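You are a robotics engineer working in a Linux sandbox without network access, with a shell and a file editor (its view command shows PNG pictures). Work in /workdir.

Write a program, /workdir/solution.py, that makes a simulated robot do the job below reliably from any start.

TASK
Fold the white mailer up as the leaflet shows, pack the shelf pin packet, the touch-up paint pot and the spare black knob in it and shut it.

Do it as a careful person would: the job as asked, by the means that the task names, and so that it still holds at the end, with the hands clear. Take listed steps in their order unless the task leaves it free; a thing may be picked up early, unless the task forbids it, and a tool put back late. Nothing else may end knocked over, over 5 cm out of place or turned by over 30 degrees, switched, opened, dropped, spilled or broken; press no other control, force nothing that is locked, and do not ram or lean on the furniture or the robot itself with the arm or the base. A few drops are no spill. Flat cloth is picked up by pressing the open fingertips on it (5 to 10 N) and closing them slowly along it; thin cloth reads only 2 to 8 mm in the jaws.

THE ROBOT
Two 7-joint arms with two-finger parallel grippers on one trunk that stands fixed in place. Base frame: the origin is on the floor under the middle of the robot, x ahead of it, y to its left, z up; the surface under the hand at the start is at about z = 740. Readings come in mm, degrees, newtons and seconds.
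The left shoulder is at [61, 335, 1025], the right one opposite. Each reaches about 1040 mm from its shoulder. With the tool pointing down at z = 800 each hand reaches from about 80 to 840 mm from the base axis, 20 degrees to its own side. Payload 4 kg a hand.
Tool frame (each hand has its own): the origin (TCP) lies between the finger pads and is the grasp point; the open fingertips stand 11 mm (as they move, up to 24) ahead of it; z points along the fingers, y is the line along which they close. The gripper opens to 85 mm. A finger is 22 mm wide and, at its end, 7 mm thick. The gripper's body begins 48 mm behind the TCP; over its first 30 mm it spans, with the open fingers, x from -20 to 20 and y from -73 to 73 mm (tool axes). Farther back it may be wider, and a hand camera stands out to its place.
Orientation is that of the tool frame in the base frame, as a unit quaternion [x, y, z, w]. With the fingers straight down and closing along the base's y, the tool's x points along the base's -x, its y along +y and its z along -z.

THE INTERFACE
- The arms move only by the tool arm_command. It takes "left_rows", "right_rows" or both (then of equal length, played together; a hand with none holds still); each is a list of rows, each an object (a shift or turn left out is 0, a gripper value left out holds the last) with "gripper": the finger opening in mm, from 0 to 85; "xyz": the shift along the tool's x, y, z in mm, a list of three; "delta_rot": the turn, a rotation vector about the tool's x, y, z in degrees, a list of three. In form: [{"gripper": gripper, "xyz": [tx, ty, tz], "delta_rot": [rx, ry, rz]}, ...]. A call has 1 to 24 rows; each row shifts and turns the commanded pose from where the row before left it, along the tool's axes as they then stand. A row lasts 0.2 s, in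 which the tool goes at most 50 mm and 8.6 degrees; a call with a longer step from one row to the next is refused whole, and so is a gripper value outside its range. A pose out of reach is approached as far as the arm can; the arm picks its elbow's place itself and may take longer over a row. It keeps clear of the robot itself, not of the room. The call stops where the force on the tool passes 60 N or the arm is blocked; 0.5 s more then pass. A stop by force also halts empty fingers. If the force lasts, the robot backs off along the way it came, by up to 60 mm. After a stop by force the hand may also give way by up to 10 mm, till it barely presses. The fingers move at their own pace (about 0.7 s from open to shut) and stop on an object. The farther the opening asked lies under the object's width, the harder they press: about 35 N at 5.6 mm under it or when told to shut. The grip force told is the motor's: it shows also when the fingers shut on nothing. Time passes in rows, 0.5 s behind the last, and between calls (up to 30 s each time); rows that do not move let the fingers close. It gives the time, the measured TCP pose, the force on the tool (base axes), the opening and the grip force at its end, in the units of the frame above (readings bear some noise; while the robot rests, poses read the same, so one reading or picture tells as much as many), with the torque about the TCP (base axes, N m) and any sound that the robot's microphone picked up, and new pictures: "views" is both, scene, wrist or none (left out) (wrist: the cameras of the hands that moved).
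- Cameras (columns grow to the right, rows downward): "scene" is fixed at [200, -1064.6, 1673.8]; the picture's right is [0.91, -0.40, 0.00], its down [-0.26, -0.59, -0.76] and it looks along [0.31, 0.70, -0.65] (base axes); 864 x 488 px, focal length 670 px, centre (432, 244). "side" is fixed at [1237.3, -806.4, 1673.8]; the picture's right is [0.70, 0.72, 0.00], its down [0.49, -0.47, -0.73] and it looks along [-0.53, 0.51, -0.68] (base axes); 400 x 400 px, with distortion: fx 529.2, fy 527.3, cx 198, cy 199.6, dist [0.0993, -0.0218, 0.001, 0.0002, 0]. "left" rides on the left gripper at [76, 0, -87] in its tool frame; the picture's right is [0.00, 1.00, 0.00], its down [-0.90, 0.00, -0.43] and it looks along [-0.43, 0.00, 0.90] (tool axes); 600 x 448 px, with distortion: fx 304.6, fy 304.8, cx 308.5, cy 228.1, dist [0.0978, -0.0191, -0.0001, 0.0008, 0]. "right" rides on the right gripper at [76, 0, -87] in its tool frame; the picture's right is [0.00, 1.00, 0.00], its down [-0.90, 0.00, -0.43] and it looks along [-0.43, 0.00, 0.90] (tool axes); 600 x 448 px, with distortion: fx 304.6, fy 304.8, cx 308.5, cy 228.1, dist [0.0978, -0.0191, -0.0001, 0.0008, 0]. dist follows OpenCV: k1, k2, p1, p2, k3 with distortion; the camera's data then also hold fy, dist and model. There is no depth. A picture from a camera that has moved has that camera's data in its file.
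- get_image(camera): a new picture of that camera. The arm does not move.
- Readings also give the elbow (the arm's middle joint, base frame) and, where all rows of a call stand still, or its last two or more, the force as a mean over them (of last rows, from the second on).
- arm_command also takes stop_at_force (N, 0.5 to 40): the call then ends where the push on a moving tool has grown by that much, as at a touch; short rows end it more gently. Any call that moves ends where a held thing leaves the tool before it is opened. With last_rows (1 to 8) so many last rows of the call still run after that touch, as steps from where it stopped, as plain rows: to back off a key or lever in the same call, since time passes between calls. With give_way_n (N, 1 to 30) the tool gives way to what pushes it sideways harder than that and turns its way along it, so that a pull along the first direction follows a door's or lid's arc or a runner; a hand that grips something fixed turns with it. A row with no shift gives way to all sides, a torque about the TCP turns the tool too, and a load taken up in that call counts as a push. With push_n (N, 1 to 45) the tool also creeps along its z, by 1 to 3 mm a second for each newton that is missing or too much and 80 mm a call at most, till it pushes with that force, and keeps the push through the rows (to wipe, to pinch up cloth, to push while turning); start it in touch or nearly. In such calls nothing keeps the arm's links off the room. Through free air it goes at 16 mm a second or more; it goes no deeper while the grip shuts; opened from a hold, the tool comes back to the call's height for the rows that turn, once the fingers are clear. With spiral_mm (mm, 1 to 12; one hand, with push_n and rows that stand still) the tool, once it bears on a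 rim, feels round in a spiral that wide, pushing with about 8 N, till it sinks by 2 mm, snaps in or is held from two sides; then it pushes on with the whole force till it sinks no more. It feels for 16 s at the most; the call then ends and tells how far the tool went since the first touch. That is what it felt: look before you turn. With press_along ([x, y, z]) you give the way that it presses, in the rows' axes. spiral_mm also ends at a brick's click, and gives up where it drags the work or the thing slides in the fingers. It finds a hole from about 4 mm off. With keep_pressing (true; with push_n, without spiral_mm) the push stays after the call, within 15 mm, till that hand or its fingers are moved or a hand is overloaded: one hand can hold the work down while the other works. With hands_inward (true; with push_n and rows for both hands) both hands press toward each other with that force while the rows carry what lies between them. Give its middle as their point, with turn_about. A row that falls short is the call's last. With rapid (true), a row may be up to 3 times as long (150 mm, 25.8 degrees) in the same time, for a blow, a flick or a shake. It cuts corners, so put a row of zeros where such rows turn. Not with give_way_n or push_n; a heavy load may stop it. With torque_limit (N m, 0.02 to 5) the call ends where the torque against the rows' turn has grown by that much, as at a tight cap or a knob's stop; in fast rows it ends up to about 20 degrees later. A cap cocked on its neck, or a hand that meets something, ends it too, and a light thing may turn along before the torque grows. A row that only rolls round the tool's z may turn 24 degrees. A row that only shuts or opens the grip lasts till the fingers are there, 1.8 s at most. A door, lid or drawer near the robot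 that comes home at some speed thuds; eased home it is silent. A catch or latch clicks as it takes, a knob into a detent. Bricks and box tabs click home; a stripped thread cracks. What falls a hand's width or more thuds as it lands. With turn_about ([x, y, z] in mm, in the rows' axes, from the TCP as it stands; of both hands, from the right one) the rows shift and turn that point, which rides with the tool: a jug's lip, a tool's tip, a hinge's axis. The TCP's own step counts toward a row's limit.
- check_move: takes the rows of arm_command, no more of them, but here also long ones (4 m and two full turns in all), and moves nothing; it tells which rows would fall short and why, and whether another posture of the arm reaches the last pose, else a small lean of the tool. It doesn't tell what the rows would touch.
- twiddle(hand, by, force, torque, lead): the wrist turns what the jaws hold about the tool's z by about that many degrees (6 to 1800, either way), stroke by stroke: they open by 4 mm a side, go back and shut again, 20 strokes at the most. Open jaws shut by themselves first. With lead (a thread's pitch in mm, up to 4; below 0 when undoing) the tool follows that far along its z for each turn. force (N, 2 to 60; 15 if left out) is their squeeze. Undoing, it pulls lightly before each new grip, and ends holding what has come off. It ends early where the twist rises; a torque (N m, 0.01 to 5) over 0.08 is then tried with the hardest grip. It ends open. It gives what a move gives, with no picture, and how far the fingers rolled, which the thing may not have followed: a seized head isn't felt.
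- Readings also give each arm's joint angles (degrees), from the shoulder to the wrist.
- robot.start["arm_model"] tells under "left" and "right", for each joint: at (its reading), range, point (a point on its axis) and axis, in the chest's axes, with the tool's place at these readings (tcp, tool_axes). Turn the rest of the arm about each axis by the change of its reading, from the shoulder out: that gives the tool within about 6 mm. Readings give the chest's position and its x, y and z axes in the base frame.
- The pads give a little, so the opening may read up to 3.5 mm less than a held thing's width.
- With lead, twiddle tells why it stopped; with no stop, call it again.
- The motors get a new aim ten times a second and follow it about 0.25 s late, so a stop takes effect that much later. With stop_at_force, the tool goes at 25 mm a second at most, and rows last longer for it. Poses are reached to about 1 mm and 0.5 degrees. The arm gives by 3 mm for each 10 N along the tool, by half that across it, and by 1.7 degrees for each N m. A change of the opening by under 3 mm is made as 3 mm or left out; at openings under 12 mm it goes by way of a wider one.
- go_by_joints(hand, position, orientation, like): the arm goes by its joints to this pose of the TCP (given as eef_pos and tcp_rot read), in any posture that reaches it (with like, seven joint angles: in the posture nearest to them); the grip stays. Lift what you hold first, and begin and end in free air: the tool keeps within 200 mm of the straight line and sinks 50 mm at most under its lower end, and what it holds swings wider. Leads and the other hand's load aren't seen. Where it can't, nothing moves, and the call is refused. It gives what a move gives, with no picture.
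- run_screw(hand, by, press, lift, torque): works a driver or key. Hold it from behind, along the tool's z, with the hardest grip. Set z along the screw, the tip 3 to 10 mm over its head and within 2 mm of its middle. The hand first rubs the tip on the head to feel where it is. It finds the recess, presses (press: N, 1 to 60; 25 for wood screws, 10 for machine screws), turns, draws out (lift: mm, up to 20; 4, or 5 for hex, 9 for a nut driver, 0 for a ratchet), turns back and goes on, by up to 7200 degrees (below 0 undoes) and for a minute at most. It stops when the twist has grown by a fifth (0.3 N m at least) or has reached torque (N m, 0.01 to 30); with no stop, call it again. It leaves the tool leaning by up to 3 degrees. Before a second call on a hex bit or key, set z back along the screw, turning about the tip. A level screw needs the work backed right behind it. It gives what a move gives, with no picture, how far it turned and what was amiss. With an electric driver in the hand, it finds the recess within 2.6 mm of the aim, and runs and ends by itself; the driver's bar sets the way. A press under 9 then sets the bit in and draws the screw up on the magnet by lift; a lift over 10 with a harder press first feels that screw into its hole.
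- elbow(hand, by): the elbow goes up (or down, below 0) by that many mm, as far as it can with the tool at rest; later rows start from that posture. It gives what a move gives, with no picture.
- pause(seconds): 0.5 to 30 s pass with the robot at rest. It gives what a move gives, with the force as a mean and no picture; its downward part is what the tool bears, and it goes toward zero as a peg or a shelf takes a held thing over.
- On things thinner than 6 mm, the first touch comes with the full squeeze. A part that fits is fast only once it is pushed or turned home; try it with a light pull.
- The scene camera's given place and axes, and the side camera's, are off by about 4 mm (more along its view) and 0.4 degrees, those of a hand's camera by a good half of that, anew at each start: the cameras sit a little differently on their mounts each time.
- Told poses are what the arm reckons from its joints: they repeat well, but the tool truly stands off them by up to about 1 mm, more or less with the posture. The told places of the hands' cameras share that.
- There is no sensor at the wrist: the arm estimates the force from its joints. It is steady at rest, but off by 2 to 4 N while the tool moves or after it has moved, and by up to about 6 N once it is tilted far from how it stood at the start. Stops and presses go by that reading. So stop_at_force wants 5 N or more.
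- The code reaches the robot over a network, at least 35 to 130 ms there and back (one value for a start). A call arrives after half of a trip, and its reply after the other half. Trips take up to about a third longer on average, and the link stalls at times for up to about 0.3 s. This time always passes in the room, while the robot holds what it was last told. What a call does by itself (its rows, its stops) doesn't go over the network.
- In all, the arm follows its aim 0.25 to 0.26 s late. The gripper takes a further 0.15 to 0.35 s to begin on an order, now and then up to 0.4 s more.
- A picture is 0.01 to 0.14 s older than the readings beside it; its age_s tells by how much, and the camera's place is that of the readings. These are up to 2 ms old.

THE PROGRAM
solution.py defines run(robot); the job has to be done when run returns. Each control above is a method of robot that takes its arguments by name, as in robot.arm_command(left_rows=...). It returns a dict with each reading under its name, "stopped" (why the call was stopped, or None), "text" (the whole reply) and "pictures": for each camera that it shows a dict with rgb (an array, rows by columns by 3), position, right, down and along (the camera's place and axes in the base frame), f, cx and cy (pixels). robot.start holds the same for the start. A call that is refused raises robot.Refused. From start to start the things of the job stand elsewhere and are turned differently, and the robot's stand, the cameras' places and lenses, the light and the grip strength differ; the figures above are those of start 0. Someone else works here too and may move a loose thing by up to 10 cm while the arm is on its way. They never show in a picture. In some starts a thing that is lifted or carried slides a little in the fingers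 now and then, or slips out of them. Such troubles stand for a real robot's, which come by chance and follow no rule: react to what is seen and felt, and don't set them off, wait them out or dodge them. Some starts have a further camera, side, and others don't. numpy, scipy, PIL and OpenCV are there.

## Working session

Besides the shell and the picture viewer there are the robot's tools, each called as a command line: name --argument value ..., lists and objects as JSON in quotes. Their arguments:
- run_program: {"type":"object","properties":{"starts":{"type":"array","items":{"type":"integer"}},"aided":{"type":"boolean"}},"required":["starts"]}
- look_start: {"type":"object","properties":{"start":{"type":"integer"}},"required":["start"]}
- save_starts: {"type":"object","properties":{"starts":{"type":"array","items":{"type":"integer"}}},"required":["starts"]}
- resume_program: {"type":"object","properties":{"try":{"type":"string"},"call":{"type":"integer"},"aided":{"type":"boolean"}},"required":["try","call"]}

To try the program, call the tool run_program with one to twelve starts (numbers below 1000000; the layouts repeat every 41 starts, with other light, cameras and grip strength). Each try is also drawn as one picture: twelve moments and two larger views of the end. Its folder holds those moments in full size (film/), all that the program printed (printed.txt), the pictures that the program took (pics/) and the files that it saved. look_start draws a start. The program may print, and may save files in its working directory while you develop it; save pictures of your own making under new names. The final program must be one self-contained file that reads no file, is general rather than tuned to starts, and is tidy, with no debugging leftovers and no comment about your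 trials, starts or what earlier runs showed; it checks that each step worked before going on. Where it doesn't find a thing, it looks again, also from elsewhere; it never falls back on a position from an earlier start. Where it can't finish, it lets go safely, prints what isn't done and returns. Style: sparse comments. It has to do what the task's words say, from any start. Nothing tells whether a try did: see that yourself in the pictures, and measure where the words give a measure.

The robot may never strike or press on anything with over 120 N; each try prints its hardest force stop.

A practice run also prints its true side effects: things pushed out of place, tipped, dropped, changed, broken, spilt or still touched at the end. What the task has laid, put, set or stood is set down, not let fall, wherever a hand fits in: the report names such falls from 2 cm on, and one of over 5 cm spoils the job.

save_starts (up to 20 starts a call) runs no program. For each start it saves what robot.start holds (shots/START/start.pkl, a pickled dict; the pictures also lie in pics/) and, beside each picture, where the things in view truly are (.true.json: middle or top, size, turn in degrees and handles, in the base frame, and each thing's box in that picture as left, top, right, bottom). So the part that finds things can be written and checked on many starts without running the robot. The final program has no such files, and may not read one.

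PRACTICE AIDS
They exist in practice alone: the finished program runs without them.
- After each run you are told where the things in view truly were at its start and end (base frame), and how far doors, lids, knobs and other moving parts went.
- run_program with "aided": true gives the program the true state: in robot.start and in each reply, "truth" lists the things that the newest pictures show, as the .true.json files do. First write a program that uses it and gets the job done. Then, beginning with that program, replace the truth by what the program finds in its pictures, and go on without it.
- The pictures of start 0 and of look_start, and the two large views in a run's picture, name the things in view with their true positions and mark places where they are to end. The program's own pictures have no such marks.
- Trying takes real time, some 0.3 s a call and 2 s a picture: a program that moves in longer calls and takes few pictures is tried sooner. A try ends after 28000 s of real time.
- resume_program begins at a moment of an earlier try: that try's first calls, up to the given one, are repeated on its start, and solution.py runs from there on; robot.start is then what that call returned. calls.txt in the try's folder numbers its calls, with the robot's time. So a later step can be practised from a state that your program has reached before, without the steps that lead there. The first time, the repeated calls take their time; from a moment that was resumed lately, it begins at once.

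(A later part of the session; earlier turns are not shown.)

```bash
cd /workdir && cat src/h_fold.py
```

```text
class Fold(Bench):
    """The folds, in the mailer's frame: X to its right, Y toward the lid."""
    held, lean = None, 0

    def router(self):
        return Router(self.table, self.things, self.folds)

    def wrist(self, hand, spot):
        return hand, self.box.into(spot.place_of(WRIST))

    def flat_wishes(self, *zones):
        near = self.table.near
        return (near + 165, near + 180, 625), (-260, -130, 40), zones

    def stroke(self, router, frames, ends):
        """Fingertip spots that drag the mailer by two of its points through as many of the frames as they can."""
        start, table, pivot = self.box, self.table, (ends[0] + ends[1]) / 2
        # A panel that is pressed while it lies on the cloth takes the cloth along.
        stroke, margin = [], 130 if table.at(table.cloth, np.vstack(self.mailer())).min() < 0 else 12
        for frame in [start] + frames:
            # The card slips under the fingers, so they go farther than it has to.
            middle = start.out(pivot) + (frame.out(pivot) - start.out(pivot)) / 0.8
            tips = middle + (ends - pivot) @ turn(UP, start.yaw + (frame.yaw - start.yaw) / 0.68).T
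            if (abs(wrap(bearing_of(tips[0] - tips[1]) - 90)) > 52
                    or np.linalg.norm(tips - start.out(ends), axis=1).max() > 150):
                break
            # Leaning back adds reach, but close to the robot it would straighten the wrist.
            atts = [aim(90 * SIDE[hand], np.interp(tip[0], [560, 700], [85, 120]) * SIDE[hand], 24)
                    for hand, tip in zip(HANDS, tips)]
            spots = {hand: Spot(tip + UP * sole(att), att, grip=SHUT) for hand, tip, att in zip(HANDS, tips, atts)}
            if (min(table.at(table.inside, tips)) < 18 or min(table.at(table.cloth, tips)) < margin
                    or min(table.at(table.standing, tips)) < 70 or max(table.at(router.solid, tips)) > 0
                    or not all(280 < np.linalg.norm(stretch(hand, spot)) < REACH for hand, spot in spots.items())):
                break
            stroke.append(spots)
        return stroke

    def drag(self, router, frames):
        """Two fingertips drag the flat mailer. They press near panel corners, where it turns most easily."""
        points = [vec(*p, 3) for p in whole((72, -88), (76, -46), (76, 46), (62, 112), (60, 205),
                                            (104, -76), (104, 76), (135, 0))]
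        pairs = [np.array([p, q]) for p in points for q in points if 155 < np.linalg.norm(p - q) < 300]
        pairs.sort(key=lambda ends: np.linalg.norm(ends.mean(0) - 50 * EY) - 0.5 * np.linalg.norm(ends[0] - ends[1]))
        stroke = max((self.stroke(router, frames, ends) for ends in pairs), key=len)
        if len(stroke) < 2:
            raise Failed('there is no room to drag the mailer')
        self.travel({hand: stroke[0][hand].moved(15 * UP) for hand in HANDS})
        self.arms.move({hand: [stroke[0][hand].moved(-5 * UP)] for hand in HANDS}, step=6)
        self.arms.move({hand: [spots[hand].moved(-5 * UP) for spots in stroke[:1] * 4 + stroke] for hand in HANDS},
                       step=12, push_n=14, press_along=[sind(24), 0, cosd(24)])
        self.box = frames[(len(stroke) - 2) * 3 // 4]
        self.arms.back_off(*HANDS)

    def lay_out(self):
        """Drags the flat mailer till its lid points to the right and its front edge is free."""
        wishes = self.flat_wishes((patch(-8, 68, -158, -100), 3, 0.3), (patch(-20, 60, 265, 322), 3, 0.03))
        for strokes in range(14):
            router = self.router()
            if abs(wrap(self.box.yaw - 180)) < 7 and router.gain(self.box, 180, wishes) < 40 + 10 * strokes:
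                return
            self.drag(router, router.way(self.box, 180, wishes))
            self.inspect('right', y=70)
        raise Failed('the flat mailer could not be turned')

    def touch(self, x, y, z, att, grip=SHUT):
        """The lowest corner of the fingertips at this height."""
        return self.box.spot([x, y, z + sole(att)], att, grip=grip)

    def bear(self, hand, force):
        """Lowers a fingertip from just over the card till it presses about this hard."""
        free = self.arms.force(hand)[2]
        for most in (9, 5, 4, 4, 3, 3):
            missing = force - (self.arms.force(hand)[2] - free)
            if missing < 4:
                return
            self.go(hand, self.arms.shifted(hand, -UP * min(0.3 * missing + 1, most)), step=3)

    def hold_down(self, hand, x, y, att, grip=SHUT, force=25):
        self.go(hand, self.touch(x, y, 70, att, grip), self.touch(x, y, 25, att, grip))
        self.go(hand, self.touch(x, y, 6, att, grip), step=5)
        self.bear(hand, force)

    def scoop(self, hand, x, edge):
        """One finger lifts the edge by friction, the other steps under it. The camera faces the lid."""
        S, out = self.box.spot, np.sign(edge)
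        first, second = vec(-11 * out, 23.75, 22.5), vec(-11 * out, -23.75, 22.5)

        def att(yaw, roll, lean):
            return turned(aim(90 - out * yaw), (EY, -roll), (EX, -out * lean))

        def at(outward, z, dx=23.75):
            return [x + dx, edge + out * outward, z]

        level = att(5, 0, 0)
        self.go(hand, S(at(10, 80), level, first, 40), S(at(10, 12), level, first))
        self.go(hand, S(at(10, -1.5), level, first), S(at(-6, -1.5), level, first), S(at(-7, 15), level, first),
                S(at(-8, 32), level, first), S(at(-8, 32), att(5, 12, 0), first), S(at(-7, 32), att(5, 12, 45), first),
                S(at(-5, 32), att(-8, 12, 45), first), S(at(-14, 18, -23.75), att(-8, 0, 45), second),
                S(at(-14, 18, -23.75), att(0, 0, 45), second), step=4, swing=5)
        self.go(hand, *[S(at(inward, z, 0), att(0, 0, lean), vec(-11 * out, 0, 24), SHUT)
                        for inward, z, lean in ((-14, 18, 45), (-29, 31, 55))], step=4, swing=2)

    def wall_spot(self, out, x, angle, radius, lean):
        """The fingertip's upper edge on the outer face of the front (-1) or back (1) wall."""
        return self.box.spot([x, out * (56.5 + radius * cosd(angle) + 1.5 * sind(angle)),
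                              1.5 + radius * sind(angle) - 1.5 * cosd(angle)],
                             aim(90, 90 * out, lean), vec(-11 * out, 0, 24))

    def push_wall(self, hand, out, x, angles, radius, leans, step=10):
        way = np.broadcast(angles, radius, np.interp(angles, [90, 140], leans))
        self.go(hand, *[self.wall_spot(out, x, *stage) for stage in way], step=step)

    def front_wall(self):
        """Creases are bent well past upright and held there, as the card springs back."""
        if self.folds['front'] < 30:
            self.lay_out()
        S = self.box.spot
        self.travel({'left': S([30, -135, 150], aim(90), grip=40), 'right': S([30, 170, 150], aim(90), grip=SHUT)})
        self.hold_down('right', 30, 170, aim(90))
        self.scoop('left', 30, -114.8)
        # The card would slip off the finger if let go, so the holder slides to the base in touch with it.
        self.go('right', self.touch(30, 170, 1, aim(90)), step=3)
        self.go('right', *[self.touch(30, y, z, aim(90, 90, 35)) for y, z in ((100, 1.5), (55, 3), (3, 7))], step=8)
        self.bear('right', 22)
        self.box = Frame(*self.box.out([0, -4, 0]), self.box.yaw)
        self.push_wall('left', -1, 30, np.linspace(45, 151, 15), 47, (50, 30))
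        self.folds.update({'front': 88, ('ear', 1, -1): -16, ('ear', -1, -1): -16})
        self.arms.wait(9)
        self.push_wall('left', -1, 30, np.linspace(142, 55, 9), 47, (45, 30), step=15)
        self.arms.move({h: [self.arms.shifted(h, UP * 15), self.arms.shifted(h, UP * 110)] for h in HANDS}, step=15)

    def back_wall(self):
        """The lid serves as a lever at first; the last of the crease needs a push close to it."""
        flat, wishes = self.folds['back'] < 30, self.flat_wishes((patch(-20, 60, 265, 322), 3, 1))
        if flat and self.router().gain(self.box, 180, wishes) > 60:
            self.take_front_wall('left')
            self.slide('left', 180, wishes)
            self.let_go('left')
            self.inspect('right', y=70)
        S, leaning = self.box.spot, aim(0, 0, 32)
        self.travel({'left': S([200, -22, 110], leaning, grip=52),
                     'right': S([20, 290, 120], aim(90), grip=40) if flat else self.wall_spot(1, 58, 25, 260, 52)})
        # Two fingertips on the flat side wall keep the mailer from turning, clear of the lid's way.
        self.hold_down('left', 139, -22, leaning, 52, 36)
        if flat:
            self.scoop('right', 20, 278)
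            self.push_wall('right', 1, 20, np.r_[12:101:5, 95:67:-7], 188, (48, 48), step=7)
        self.folds.update({'back': 87, ('ear', 1, 1): -14, ('ear', -1, 1): -14})
        free = self.arms.force('right')[2]
        self.push_wall('right', 1, 58, np.linspace(68 if flat else 25, 134, 13), 80, (52, 32), step=5)
        for angle in range(138, 167, 4):
            if angle < 150 or self.arms.force('right')[2] < free + 13:
                self.push_wall('right', 1, 58, [angle], 80, (52, 32), step=2)
        self.arms.wait(20)
        self.push_wall('right', 1, 58, np.linspace(150, 60, 10), 80, (52, 32), step=20)
        self.go('right', self.wall_spot(1, 58, 40, 170, 40))
        self.lift('left', 120)

    def wall_grip(self, hand, box, back=0, roll=0, grip=None):
        """Hand astride the front wall, leaning to its own side; roll raises the other side of the mailer."""
        side = SIDE[hand]
        rolled, pivot = turn(EY, side * roll), vec(side * 150, 0, 0)
        att = turned(aim(90 + 90 * side, 90 - 90 * side, self.lean), (EY, side * roll))
        at = vec(side * (42 + back * sind(self.lean)), -56.5, 32.5 + back * cosd(self.lean))
        return box.spot(pivot + rolled @ (at - pivot), att, TIP, grip)

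    def pinch(self, hand, spot):
        self.go(hand, spot.moved(0, grip=0))
        if not 0.8 < self.arms.width(hand) < 7:
            raise Failed('the card is not between the fingers')

    def take_front_wall(self, hand):
        outward, self.lean = self.box.axes @ vec(0, -7, 0), 15
        self.travel({hand: self.wall_grip(hand, self.box, back=130, grip=46).moved(outward)})
        self.go(hand, self.wall_grip(hand, self.box, back=40).moved(outward))
        self.go(hand, self.wall_grip(hand, self.box).moved(outward), step=10)
        self.pinch(hand, self.wall_grip(hand, self.box))
        self.held = self.box

    def slide(self, hand, yaw, wishes):
        frames = self.router().way(self.box, yaw, wishes, [self.wrist(hand, self.wall_grip(hand, self.box))])
        way = [self.wall_grip(hand, frame).moved(1.5 * UP) for frame in frames]
        self.box = self.held = frames[-1]
        self.go(hand, *way, self.wall_grip(hand, self.held), step=20, swing=5, carrying=True)

    def lean_away(self, hand):
        """Takes the wall anew, out of the other hand's way. Turning the mailer at this lean would flip the wrist."""
        self.go(hand, self.wall_grip(hand, self.held, grip=22))
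        self.lean = 35
        self.go(hand, self.wall_grip(hand, self.held))
        self.pinch(hand, self.wall_grip(hand, self.held))

    def let_go(self, hand):
        self.go(hand, self.wall_grip(hand, self.held, grip=24))
        self.go(hand, *[self.wall_grip(hand, self.held, back) for back in (50, 150)], step=20)

    def flap_spot(self, hinge, angle, clear=0):
        """Fingertip on the outer face of an ear or wing folded by angle about its upright hinge."""
        side, end = np.sign(hinge[:2])
        along = vec(side * cosd(angle), -end * sind(angle), 0)
        normal = vec(side * sind(angle), end * cosd(angle), 0)
        bearing = 90 - 90 * side + side * end * np.interp(angle, [30, 150], [20, -20])
        att = aim(bearing, bearing, 42)
        R = matrix(att)
        reach = 11 * abs(R[:, 0] @ normal) + 9.5 * abs(R[:, 1] @ normal)
        return self.box.spot(hinge + 34 * along + (1.5 + reach + clear) * normal, att, grip=SHUT)

    def fold_flap(self, hand, name, hinge, most):
        outward = self.box.axes @ vec(SIDE[hand], 0, 0)
        start = self.flap_spot(hinge, -25, 25)
        self.travel({hand: start.moved(50 * outward + 100 * UP)})
        self.go(hand, start.moved(20 * outward))
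        sweep = [self.flap_spot(hinge, a) for a in np.linspace(-10, most, 14)]
        self.go(hand, self.flap_spot(hinge, -25, 12), *sweep, step=10)
        self.folds[name] = 95
        self.arms.wait(7)
        self.go(hand, *[self.flap_spot(hinge, a) for a in np.linspace(145, 70, 6)], step=12)
        self.go(hand, self.arms.shifted(hand, 80 * outward + 60 * UP))

    def set_lid(self, hand):
        """Leaning back, the lid lifts its ear into the side wall's way; leaning forward, it puts its wing there."""
        side = SIDE[hand]

        def at(back=0, bend=0, grip=None):
            att = turned(aim(90 - 90 * side, 90 - 90 * side, 45), (UP, side * bend), (EX, -6))
            return self.box.spot([side * (100 + back), 65 + 23 * sind(bend), 122 + back], att, TIP, grip)

        self.travel({hand: at(100, grip=80)})
        self.go(hand, at(40))
        self.go(hand, at(), step=12)
        self.pinch(hand, at())
        self.go(hand, at(bend=16), at(bend=16), swing=4)
        self.go(hand, at(bend=10, grip=30))
        self.go(hand, at(45, 10), at(100), step=15)

    def square_ears(self, hand):
        """An ear that stands out, even a little, pins the side wall down."""
        def at(outward, z):
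            bearing = 90 - 90 * SIDE[hand]
            return self.box.spot([SIDE[hand] * outward, 0, z], aim(bearing, bearing, 45), grip=26)

        self.travel({hand: at(200, 100)})
        self.go(hand, at(135, 22))
        self.go(hand, at(84, 22), at(120, 22), step=10)
        self.go(hand, at(210, 100))

    def roll_in(self, hand):
        """Raises the side wall and rolls its inner half over the ears."""
        side, holder = SIDE[hand], OTHER[hand]

        def at(outward, z, lean, grip=SHUT):
            point = vec(0, side * (grip / 2 + 3.75), fingertip(grip))
            return self.box.spot([side * outward, 0, z], aim(270, 90 - 90 * side, lean), point, grip)

        def rising(a, grip):
            return at(88.3 + 106 * cosd(a) + 6 * sind(a), 1.5 + 106 * sind(a) - 6 * cosd(a), 45, grip)

        def rolling(a):
            lean = np.interp(a, [20, 110], [45, 5])
            return at(85 - 45 * sind(a) + 6 * cosd(a), 60 + 45 * cosd(a) + 3 * sind(a), lean, 52)

        self.set_lid(hand)
        if self.folds['inner', side] < 30:
            self.square_ears(hand)
            self.travel({hand: at(245, 110, 45)})
            self.go(holder, *[self.wall_grip(holder, self.held, roll=r) for r in range(2, 13, 2)], carrying=True)
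            self.go(hand, at(240, 22, 45))
            self.go(hand, at(192, 22, 45), step=10)
            # Card that has slid in the fingers meets the table early.
            self.ease(holder, self.wall_grip(holder, self.held), swing=2, force=12)
            self.ease(hand, *[rising(a, SHUT) for a in range(20, 61, 8)], *[rising(60, 52)] * 3,
                      *[rising(a, 52) for a in range(68, 101, 8)], *[rolling(a) for a in range(30, 61, 10)])
        else:
            self.travel({hand: at(170, 130, 45, 52)})
            self.ease(hand, at(160, 77, 45, 52), at(62, 80, 42, 52))
        self.ease(hand, *[rolling(a) for a in range(70, 121, 10)])

    def astride(self, side, outward, z, grip=None):
        return self.box.spot([side * outward, 0, z], aim(270), grip=grip)

    def lock_wall(self, hand):
        """Squeezes the doubled wall till its tabs click into their slots, and presses its top flat."""
        side = SIDE[hand]
        at = partial(self.astride, side)
        self.arms.clicks = self.tabs[side]
        self.ease(hand, at(71, 29, 44), at(74.5, 20, 37), step=3, swing=2)
        for _ in range(4):
            self.ease(hand, at(76.5, 13, 33), step=2)
            # The tabs ride up over the base, so the fingers rise with them as they close.
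            self.go(hand, at(80, 15, 26), at(83, 18, 18), step=1)
            self.go(hand, at(84, 18), at(84, 18, 0))
            if self.arms.width(hand) < 7:
                raise Failed('the wall is not doubled')
            if self.arms.width(hand) < 12:
                # The inner finger keeps the tabs over their slots and strokes them down.
                self.go(hand, at(89.5, 18), at(89.5, 18, 13), at(89.5, 8), at(85, 8), step=1)
            if self.arms.clicks:
                break
        self.go(hand, at(85, 12), at(85, 12, 26 if self.arms.clicks else 46))
        self.ease(hand, at(85, 80), force=14)
        # Turned across the wall, the fingertips cannot miss its inner half or get astride it.
        for y in (-26, -12, -34):
            over = self.box.spot([side * 82, y, 80], aim(270 + 38 * side), grip=SHUT)
            self.go(hand, over.moved(5 * UP), over, over)
            free = self.arms.force(hand)[2]
            self.go(hand, over.moved(-23 * UP), step=3)
            if self.arms.force(hand)[2] > free + 4:
                self.arms.press(hand, 24)
            self.tabs[side] = self.arms.clicks
            if self.tabs[side] >= 2:
                return

    def check_hold(self, hand, ears):
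        """The hold fixes the mailer's place but for a shift along the wall, and a look gives that."""
        views = [self.glance(hand, SIDE[hand] * 150, 0)]
        if not self.read_mailer(views, [[ear] for ear in ears], least=0.5):
            views += [self.glance(hand, SIDE[hand] * 190, y, at=(SIDE[hand] * 130, 0)) for y in (-80, 80)]
            if not self.read_mailer(views, [[ear] for ear in ears], least=0.4):
                raise Failed('the mailer was lost from view')
        x, y, _ = self.held.into(self.box.origin)
        if abs(x) > 20 or abs(y) > 14 or abs(wrap(self.box.yaw - self.held.yaw)) > 8:
            raise Failed('the mailer slipped')
        self.box = Frame(*self.held.out([x, 0, 0]), self.held.yaw)

    def side(self, hand):
        """Ears and wall of one side, while the other hand holds the front wall."""
        side, holder, near = SIDE[hand], OTHER[hand], self.table.near
        zones = [(patch(side * 200, side * 265, -30, 30), 3, 0), (patch(side * 85, side * 165, -130, 130), 2, 0),
                 (patch(side * 100, side * 320, -190, 60), 0.15, 0), (patch(side * -40, side * -85, -95, -50), 2, 0)]
        starts = [self.flap_spot(vec(side * 85, y, 18), -25, 25) for y in (-58, 58)]
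        wrists = [self.wrist(hand, spot.moved(self.box.axes @ vec(side * 50, 0, z))) for spot in starts for z in (0, 100)]
        self.travel({hand: self.aside(hand)})
        self.take_front_wall(holder)
        self.slide(holder, 90, ((max(near + 90, 480), max(near + 110, 505), 550), (-330, -180, -20), zones, wrists))
        self.lean_away(holder)
        ears = [('ear', side, end) for end in (-1, 1)] if self.folds['inner', side] < 30 else []
        for tries in range(4):
            self.check_hold(hand, ears)
            flat = [ear for ear in ears if self.folds[ear] < 50]
            if not flat:
                break
            if tries == 3:
                raise Failed('an ear would not stay in')
            for ear in flat:
                self.fold_flap(hand, ear, vec(side * 85, ear[2] * 58, 18), 165 if ear[2] > 0 else 160)
        if self.folds['inner', side] < 90:
            self.roll_in(hand)
        else:
            self.travel({hand: self.astride(side, 71, 100, 44)})
        self.folds.update(dict.fromkeys(ears + ['front', 'back'] + [(part, side) for part in SIDE_WALL], 90))
        self.lock_wall(hand)
        self.let_go(holder)

    def lid_grip(self, hand, back=0, grip=None):
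        """Hand astride the upright lid and its tuck flap, leaning to its own side."""
        side = SIDE[hand]
        return self.box.spot([side * (40 + back * sind(35)), 57.5, 163 + back * cosd(35)],
                             aim(90 + 90 * side, 90 - 90 * side, 35), TIP, grip)

    def wing(self, hand):
        holder, name = OTHER[hand], ('wing', SIDE[hand])
        self.travel({hand: self.aside(hand)})
        self.travel({holder: self.lid_grip(holder, 130, 50)})
        self.go(holder, self.lid_grip(holder, 90))
        self.go(holder, self.lid_grip(holder), step=15)
        self.pinch(holder, self.lid_grip(holder))
        self.fold_flap(hand, name, vec(SIDE[hand] * 77, 57.5, 128), 165)
        self.go(holder, self.lid_grip(holder, grip=30))
        self.go(holder, self.lid_grip(holder, 90), self.lid_grip(holder, 150), step=20)
```

```bash
cd /workdir && cat src/d_mailer.py src/g_bench.py src/k_job.py src/l_run.py
```

```text
def whole(*half):
    return list(half) + [(-x, y) for x, y in half[::-1]]


def die_cut():
    """Each panel of the flat mailer: its parent, a point of its crease, the way it points from there, its outline."""
    cut = {'base': (None, (0, 0), (0, 1), whole((88.3, -56.5), (88.3, 56.5))),
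           'front': ('base', (0, -56.5), (0, -1), whole((85, -115), (85, -56.5))),
           'back': ('base', (0, 56.5), (0, 1), whole((85, 56.5), (85, 115))),
           'lid': ('back', (0, 115.6), (0, 1), whole((77, 115), (77, 225.2))),
           'tuck': ('lid', (0, 225.2), (0, 1), whole((73, 225.2), (73, 256), (70, 267), (62, 275), (51, 278)))}
    for side in (1, -1):
        def add(name, parent, crease, *outline):
            cut[name] = (parent, (side * crease, 0), (side, 0), [(side * x, y) for x, y in outline])

        add(('outer', side), 'base', 88.3, (88.3, -57.5), (147.4, -57.5), (147.4, 57.5), (88.3, 57.5))
        add(('top', side), ('outer', side), 147.4, (147.4, -53.5), (154.1, -53.5), (154.1, 53.5), (147.4, 53.5))
        add(('inner', side), ('top', side), 154.1, (154.1, -53), (211, -50.5), (211, 50.5), (154.1, 53))
        add(('wing', side), 'lid', 77, (77, 116), (92, 121), (104, 131), (116, 146), (127, 164), (127, 201), (77, 218))
        for end, wall in ((-1, 'front'), (1, 'back')):
            add(('ear', side, end), wall, 85,
                *[(x, end * y) for x, y in ((85, 59), (137, 59), (137, 97), (112, 111), (85, 112.5))])
    return {name: (parent, vec(*crease, 1.5), np.cross(vec(*way, 0), UP), np.array([(x, y, 1.5) for x, y in outline]))
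            for name, (parent, crease, way, outline) in cut.items()}


PANELS = die_cut()
SIDE_WALL = ('outer', 'top', 'inner')
GLARE = 0.9


def rim(corners, spacing=6):
    """Points along an outline, clear of its corners, with the outline's direction at each."""
    points, ways = [], []
    for a, b in zip(corners, np.roll(corners, -1, 0)):
        length = np.linalg.norm(b - a)
        n = int(length / spacing)
        points += [a + (b - a) * (k + 1) / (n + 1) for k in range(n)]
        ways += [(b - a) / length] * n
    return np.array(points), np.array(ways)


RIMS = {name: rim(panel[3]) for name, panel in PANELS.items()}


def panel_poses(frame, folds):
    poses = {None: (frame.axes, frame.origin)}
    for name, (parent, crease, axis, _) in PANELS.items():
        R, t = poses[parent]
        if folds.get(name):
            bend = turn(axis, folds[name])
            R, t = R @ bend, t + R @ (crease - bend @ crease)
        poses[name] = R, t
    return poses


def slabs(frame, folds):
    poses = panel_poses(frame, folds)
    return [np.vstack([panel[3] + 1.5 * UP, panel[3] - 1.5 * UP]) @ poses[name][0].T + poses[name][1]
            for name, panel in PANELS.items()]


def faces(view, frame, folds):
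    """The side of each panel that is turned to the camera. Only that is white; the cut edges are brown."""
    poses, out = panel_poses(frame, folds), {}
    for name, panel in PANELS.items():
        R, t = poses[name]
        up = 1.5 * UP * np.sign((view.position - t - R @ panel[3][0]) @ R[:, 2])
        out[name] = (panel[3] + up) @ R.T + t, up, R, t
    return out


def shape(view, frame, folds):
    return view.cover([face[0] for face in faces(view, frame, folds).values()])


def silhouette(view, frame, folds):
    """Points of the card that bound its picture: by panel, with their pixels and outward normals."""
    cover, points, pixels, normals = shape(view, frame, folds), {}, [], []
    for name, (_, up, R, t) in faces(view, frame, folds).items():
        middle, ways = RIMS[name]
        centre = view.project((middle + up) @ R.T + t)
        along = view.project((middle + up + ways) @ R.T + t) - centre
        normal = along[:, ::-1] * (1, -1) / np.linalg.norm(along, axis=1, keepdims=True)
        ahead, behind = (view.read(cover, centre + d * normal) for d in (2, -3))
        normal *= np.where(ahead > behind, -1, 1)[:, None]
        outside, inside, beyond = (view.read(cover, centre + d * normal) for d in (2, -3, 5))
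        # An upright outer face is lit by the table, and takes on its colour.
        dim = up[2] < 0 and (R @ up)[2] < 0.7
        keep = (inside > 0.95) & (outside + beyond < 0.05) & (np.linalg.norm(along, axis=1) > 0.25) & (not dim)
        points[name] = (middle + up)[keep]
        pixels.append(centre[keep])
        normals.append(normal[keep])
    return points, np.vstack(pixels), np.vstack(normals)


def fit_mailer(views, frame, folds, loose=(), calibrate=False):
    """Fits the outline to edges in the views. Returns the frame, the folds and the share of the outline met."""
    error = views[0].error
    hands = sorted({view.hand for view in views})
    prior = [vec(*frame.origin[:2], frame.yaw), [folds[name] for name in loose], np.full(len(hands), GLARE)]
    spread = [(50, 50, 20), [4] * len(loose), [0.3] * len(hands)]
    if calibrate:
        prior.append(np.zeros(6 * len(hands)))
        spread.append((1.5, 1.5, 2, 0.2, 0.2, 0.2) * len(hands))
    cuts, prior, spread = np.cumsum([len(p) for p in prior[:3]]), np.concatenate(prior), np.concatenate(spread)

    def unpack(p):
        place, angles, glare, errors = np.split(p, cuts)
        errors = dict(zip(hands, errors.reshape(-1, 6))) if calibrate else error
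        angles = {**folds, **dict(zip(loose, angles))}
        return Frame(*place[:2], TABLE, place[2]), angles, dict(zip(hands, glare)), errors

    def misses(p, marks):
        place, angles, glare, errors = unpack(p)
        poses, out = panel_poses(place, angles), []
        for view, points, pixels, normals, good in marks:
            world = np.vstack([q @ poses[name][0].T + poses[name][1] for name, q in points.items()])
            out.append((((view.project(world, errors[view.hand]) - pixels) * normals).sum(1) + glare[view.hand])[good])
        return np.concatenate(out)

    def softened(p, marks, scale):
        miss = misses(p, marks)
        return np.concatenate([np.sign(miss) * scale * np.sqrt(np.log1p((miss / scale) ** 2)), (p - prior) / spread])

    p = prior
    for reach in (9, 6, 4, 3):
        place, angles, _, errors = unpack(p)
        error.update(errors)
        marks, total = [], 0
        for view in views:
            points, pixels, normals = silhouette(view, place, angles)
            if len(pixels):
                shift, fall = view.edges(pixels, normals, reach)
                plain = view.read(view.plain, pixels + 5 * normals) > 0.99
                marks.append((view, points, pixels + shift[:, None] * normals, normals, plain & (fall > 0.15)))
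                total += np.count_nonzero(plain)
        if sum(mark[4].sum() for mark in marks) < 25:
            return frame, folds, 0
        p = optimize.least_squares(softened, p, x_scale=np.minimum(spread, 2), args=(marks, reach / 4), max_nfev=10).x
    place, angles, _, errors = unpack(p)
    error.update(errors)
    return place, angles, np.count_nonzero(abs(misses(p, marks)) < 2) / total


def search_mailer(views, folds, around, radius, yaws):
    """The frame near a place where the low parts of the mailer match the views best."""
    cell, half = 4, 110
    steps = np.arange(-half - radius // cell, half + radius // cell + 1) * cell
    x, y = np.meshgrid(steps, steps)
    table = np.stack([x, y, 0 * x], -1) + around
    maps = [view.read(view.card, view.project(table)) for view in views]
    best = (-np.inf, None)
    for yaw in yaws:
        solids, score = slabs(Frame(*around, yaw), folds), 0
        for view, seen in zip(views, maps):
            low, high = np.zeros((2, 2 * half + 1, 2 * half + 1), np.uint8)
            for corners in solids:
                rays = corners - view.position
                cast = view.position + rays * ((around[2] - view.position[2]) / rays[:, 2:]) - around
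                outline = cv2.convexHull(np.round(cast[:, :2] / cell + half).astype(np.int32))
                cv2.fillConvexPoly(low if corners[:, 2].max() < TABLE + 80 else high, outline, 1)
            ring = (cv2.dilate(low, np.ones((9, 9), np.uint8)) * (1 - low)
                    * (1 - cv2.dilate(high, np.ones((7, 7), np.uint8))))
            weights = low / low.sum() - ring / max(ring.sum(), 1)
            score = score + cv2.matchTemplate(seen, weights.astype(np.float32), cv2.TM_CCORR)
        _, top, _, (i, j) = cv2.minMaxLoc(score)
        if top > best[0]:
            best = (top, Frame(*table[j + half, i + half], yaw))
    return best[1]


def gauge(views, frame, folds, names, angles):
    """The folds with these panels at the angle that matches the views best; where that cannot be seen, unchanged."""
    def score(trial):
        change = abs(trial[names[0]] - folds[names[0]])
        return sum((view.card * shape(view, frame, trial)).sum() for view in views) - 2 * change

    return max([folds] + [{**folds, **dict.fromkeys(names, angle)} for angle in angles], key=score)


def locate_mailer(views, frame, folds, doubtful, radius, swing):
    """The mailer's frame near the one given, its folds, and the share of its outline that the views bear out."""
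    locked = [side for side in (1, -1) if folds['inner', side] == 90]
    fixed = [('ear', side, end) for side in locked for end in (1, -1)] + ['front', 'back'] * (len(locked) == 2)
    lean = [] if folds['back'] < 45 else ['lid'] if locked else ['back']
    loose = [name for name in folds if name in lean or folds[name] and name not in fixed and name[0] not in SIDE_WALL]

    def refine(place):
        seen = folds
        for name in lean:
            seen = gauge(views, place, seen, [name], folds[name] + np.arange(-15, 16, 3))
        for names in doubtful:
            seen = gauge(views, place, seen, names, range(-20 if names[0][0] == 'ear' else 0, 91, 5))
        return fit_mailer(views, place, seen, loose)

    fits, seen = [refine(frame)], folds
    for _ in range(3):
        last = frame
        fits.append(refine(search_mailer(views, seen, frame.origin, radius, frame.yaw + np.arange(-swing, swing + 1, 4))))
        (frame, seen, _), radius, swing = fits[-1], 24, 8
        if np.linalg.norm(frame.origin - last.origin) < 5:
            break
    return max(fits, key=lambda fit: fit[2])


PARK = {'left': vec(510, 400, 1080), 'right': vec(510, -520, 1080)}
POSTURE = [-19, 16, -45, 86, 11, 82, -26]
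# Two rounds of looks over the table: the hand, where it looks, and its camera's bearing.
ROUNDS = ([('right', 650, -330, -15), ('right', 560, -200, 85), ('left', 560, -40, -100), ('left', 680, 40, 0)],
          [('left', 480, 150, 20), ('left', 760, 170, -20), ('right', 480, -250, 30), ('right', 760, -150, 20)])


class Bench:
    """What is known of the table, and the moves that find it out."""

    def __init__(self, robot):
        self.robot, self.arms = robot, Arms(robot)
        self.error = {hand: np.zeros(6) for hand in HANDS}
        self.box, self.table, self.things, self.packed = None, None, {}, set()
        self.folds, self.tabs = dict.fromkeys(PANELS, 0), {1: 0, -1: 0}

    def go(self, hand, *spots, **options):
        return self.arms.move({hand: list(spots)}, **options)

    def ease(self, hand, *spots, step=5, swing=8, force=22):
        """A move that should meet no more than the spring of the card."""
        if self.go(hand, *spots, step=step, swing=swing, stop_at_force=force):
            raise Failed('the card is caught')

    def lift(self, hand, by=50):
        self.go(hand, self.arms.shifted(hand, UP * 15), step=5)
        self.go(hand, reachable(hand, self.arms.shifted(hand, UP * by)))

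    def mailer(self):
        return slabs(self.box, self.folds)

    def travel(self, ways, again=True):
        """Each hand goes to its spot over the top of everything; an arm that winds up on the way starts afresh."""
        self.settle(*filter(self.arms.twisted, ways))
        clear = max([TABLE + 50] + [slab[:, 2].max() for slab in self.mailer()]) + 45 if self.box else TABLE + 280
        routes = {}
        for hand, spot in ways.items():
            start, end = self.arms.told(hand), spot.place_of(TIP)
            over = [Spot([*start[:2], max(start[2], clear)], self.arms.att[hand]),
                    Spot([*end[:2], max(end[2], clear)], spot.att, grip=spot.grip)]
            routes[hand] = [reachable(hand, s) for s in over] + [spot]
        try:
            self.arms.move(routes)
            awry = list(filter(self.arms.twisted, ways))
        except OutOfReach:
            if not again:
                raise
            awry = list(ways)
        if awry and again:
            self.settle(*awry)
            self.travel(ways, False)

    def settle(self, *hands):
        """The arms rise and take the elbow-up posture from which each step starts."""
        hands = [hand for hand in hands if np.linalg.norm(self.arms.pos[hand] - PARK[hand]) > 5]
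        rise = {hand: TABLE + 320 - self.arms.pos[hand][2] for hand in hands}
        with suppress(OutOfReach):
            self.arms.move({hand: [reachable(hand, self.arms.shifted(hand, UP * rise[hand]))]
                            for hand in hands if rise[hand] > 20})
        waiting = sorted(hands, reverse=True) * 2
        while waiting:
            hand = waiting.pop(0)
            try:
                self.arms.note(self.robot.go_by_joints(hand=hand, position=PARK[hand].tolist(),
                                                       orientation=[1, 0, 0, 0], like=POSTURE))
                waiting = [h for h in waiting if h != hand]
            except self.robot.Refused:
                with suppress(OutOfReach):
                    self.go(hand, Spot(PARK[hand], self.arms.att[hand], TCP))
            self.arms.adopt(hand)

    def view(self, hand):
        self.arms.wait(0.5)
        return View(hand, self.robot.get_image(camera=hand)['pictures'][hand], self.arms, self.error, self.table)

    def look(self, hand, target, eye, bearings=range(0, 360, 30)):
        """A picture of the target from this far off it, at the bearing that neither cramps nor stretches the arm."""
        def pose(bearing):
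            sight = matrix(aim(bearing)) @ vec(-sind(10), 0, cosd(10))
            axis = np.cross(eye, sight) / np.linalg.norm(eye)
            return Spot(target + eye, turned(aim(bearing), (axis, math.degrees(1))), CAMERA, SHUT)

        spot = min(map(pose, bearings), key=lambda s: abs(np.hypot(*stretch(hand, s)[:2]) - 490))
        self.travel({hand: reachable(hand, spot)})
        return self.view(hand)

    def look_round(self, looks):
        views = []
        for hand, x, y, bearing in looks:
            self.settle(OTHER[hand])
            views.append(self.look(hand, vec(x, y, TABLE), 450 * UP - 80 * heading(bearing), [bearing]))
        return views

    def survey(self):
        """Finds the flat mailer and the things, and trues the hand cameras on the mailer's outline."""
        views = []
        for looks in ROUNDS:
            views += self.look_round(looks)
            box = search_mailer(views, {}, vec(560, -150, TABLE), 300, range(0, 360, 4))
            box, _, share = fit_mailer(views, box, {}, calibrate=True)
            if share > 0.7:
                self.box = box
                self.table = Table(views, self.mailer())
                self.things = find_things(views, list(RESTS), self.mailer(), self.table)
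                if len(self.things) == len(RESTS):
                    return
        if not self.box:
            raise Failed('the mailer was not found')

    def read_mailer(self, views, doubtful, radius=120, swing=40, least=0.65):
        """Updates the mailer's place and its doubtful folds. Returns whether the views bear them out."""
        box, folds, share = locate_mailer(views, self.box, self.folds, doubtful, radius, swing)
        if share > least:
            self.box = box
            self.table.follow_cloth(views[0], self.mailer())
            self.folds.update({name: min(folds[name], 92) for names in doubtful for name in names})
        return share > least

    def aside(self, hand):
        return Spot([490, self.box.origin[1] + 400 * SIDE[hand], TABLE + 280], aim(0, 90 * SIDE[hand], 10), grip=SHUT)

    def glance(self, hand, x=0, y=-15, height=400, at=None):
        """A picture of the mailer from over this point of it."""
        target = self.box.out([*(at or (x, y)), 0])
        return self.look(hand, target, self.box.out([x, y, height]) - target, [self.box.yaw - 90, self.box.yaw + 90])

    def inspect(self, hand, *doubtful, y=-15, also=None):
        """Finds the mailer anew, from other sides too where one look is not enough. Returns the view from over it."""
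        if np.linalg.norm((self.arms.pos[OTHER[hand]] - self.box.origin)[:2]) < 380:
            self.travel({OTHER[hand]: self.aside(OTHER[hand])})
        for _ in range(3):
            expected = self.box
            views = [self.glance(hand, 0, y)] + [self.glance(hand, *eye, at=(0, 0)) for eye in also or []]
            if not self.read_mailer(views, doubtful):
                views += [self.glance(hand, x, y, 470) for x, y in ((-110, -40), (110, 40))]
                if not self.read_mailer(views, doubtful, 240, 88, 0.45):
                    raise Failed('the mailer was not found again')
            if np.linalg.norm(self.box.origin - expected.origin) < 40:
                break
        return views[0]


class Job(Shut):
    def __init__(self, robot):
        super().__init__(robot)
        self.troubles = Failed, robot.Refused

    def retreat(self):
        """Puts back what is carried, lets go of the card and takes both hands away."""
        for hand in HANDS:
            self.arms.adopt(hand)
        if self.load and self.arms.width('left') > 15 and self.arms.now['left_gripper_force'] > 8:
            _, place, bearing = self.load
            with suppress(*self.troubles):
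                self.lift('left', 30)
                self.set_down(place, bearing, 76)
        self.load = None
        for hand in HANDS:
            if self.arms.told(hand)[2] < TABLE + 240:
                with suppress(*self.troubles):
                    self.go(hand, self.arms.shifted(hand, 0, min(self.arms.width(hand) + 14, 85)))
                    back = self.arms.shifted(hand, -90 * matrix(self.arms.att[hand])[:, 2])
                    self.go(hand, reachable(hand, back), step=15)

    def stands(self, hand, panel, least, **where):
        self.inspect(hand, [panel], **where)
        return self.folds[panel] >= least

    def is_locked(self, hand):
        side = SIDE[hand]
        wall = [(part, side) for part in SIDE_WALL]
        self.inspect(hand, wall)
        angle = self.folds[wall[0]]
        self.folds.update(dict.fromkeys(wall, 90 if angle > 72 else 52 if angle > 22 else 0))
        if angle <= 72:
            self.tabs[side] = 0
        return self.tabs[side] >= 2

    def is_turned(self):
        self.look_inside()
        return abs(wrap(self.box.yaw - 180)) < 15

    def is_packed(self, name):
        changed = self.look_inside()
        if changed.sum() > 0.45 * math.pi * RADIUS[name] ** 2:
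            self.taken = self.taken | changed
            self.packed.add(name)
        return name in self.packed

    def is_shut(self):
        look = partial(self.stands, 'right', 'lid', 86, also=[(0, 150, 330)])
        if look():
            return True
        self.folds['tuck'] = min(self.folds['tuck'], 48)
        return look()

    def steps(self):
        """What is to be done, the action, and its check."""
        yield 'make room for the mailer', self.make_room, lambda: not self.in_the_way()
        yield ('raise the front wall', self.front_wall,
               partial(self.stands, 'right', 'front', 68, y=70, also=[(0, -60, 400)]))
        yield 'raise the back wall', self.back_wall, partial(self.stands, 'left', 'back', 75)
        for hand in ('right', 'left'):
            yield f'lock the side wall on the {hand}', partial(self.side, hand), partial(self.is_locked, hand)
        for hand in ('left', 'right'):
            yield (f'fold the lid wing on the {hand}', partial(self.wing, hand),
                   partial(self.stands, hand, ('wing', SIDE[hand]), 75))
        yield 'turn the box', self.turn_box, self.is_turned
        for name in RESTS:
            yield f'pack the {name}', partial(self.stow, name), partial(self.is_packed, name)
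        yield 'shut the lid', self.shut, self.is_shut

    def achieve(self, what, action, check):
        for _ in range(5):
            try:
                action()
            except self.troubles as trouble:
                print(f'While trying to {what}: {trouble}')
                self.retreat()
            self.settle(*HANDS)
            if check():
                return
            self.things.update(find_things(self.look_round(ROUNDS[1][:2]), self.outside(), self.mailer(), self.table))
        raise Failed(f'five tries to {what} did not hold')


def run(robot):
    job = Job(robot)
    steps = list(job.steps())
    try:
        job.settle(*HANDS)
        job.survey()
        while steps:
            job.achieve(*steps[0])
            steps.pop(0)
        print('The mailer is folded, packed and shut.')
    except Exception as trouble:
        print(f'Stopped: {trouble}. Not done:', ', '.join(step[0] for step in steps))
        job.retreat()
    with suppress(*job.troubles):
        job.settle(*HANDS)
```

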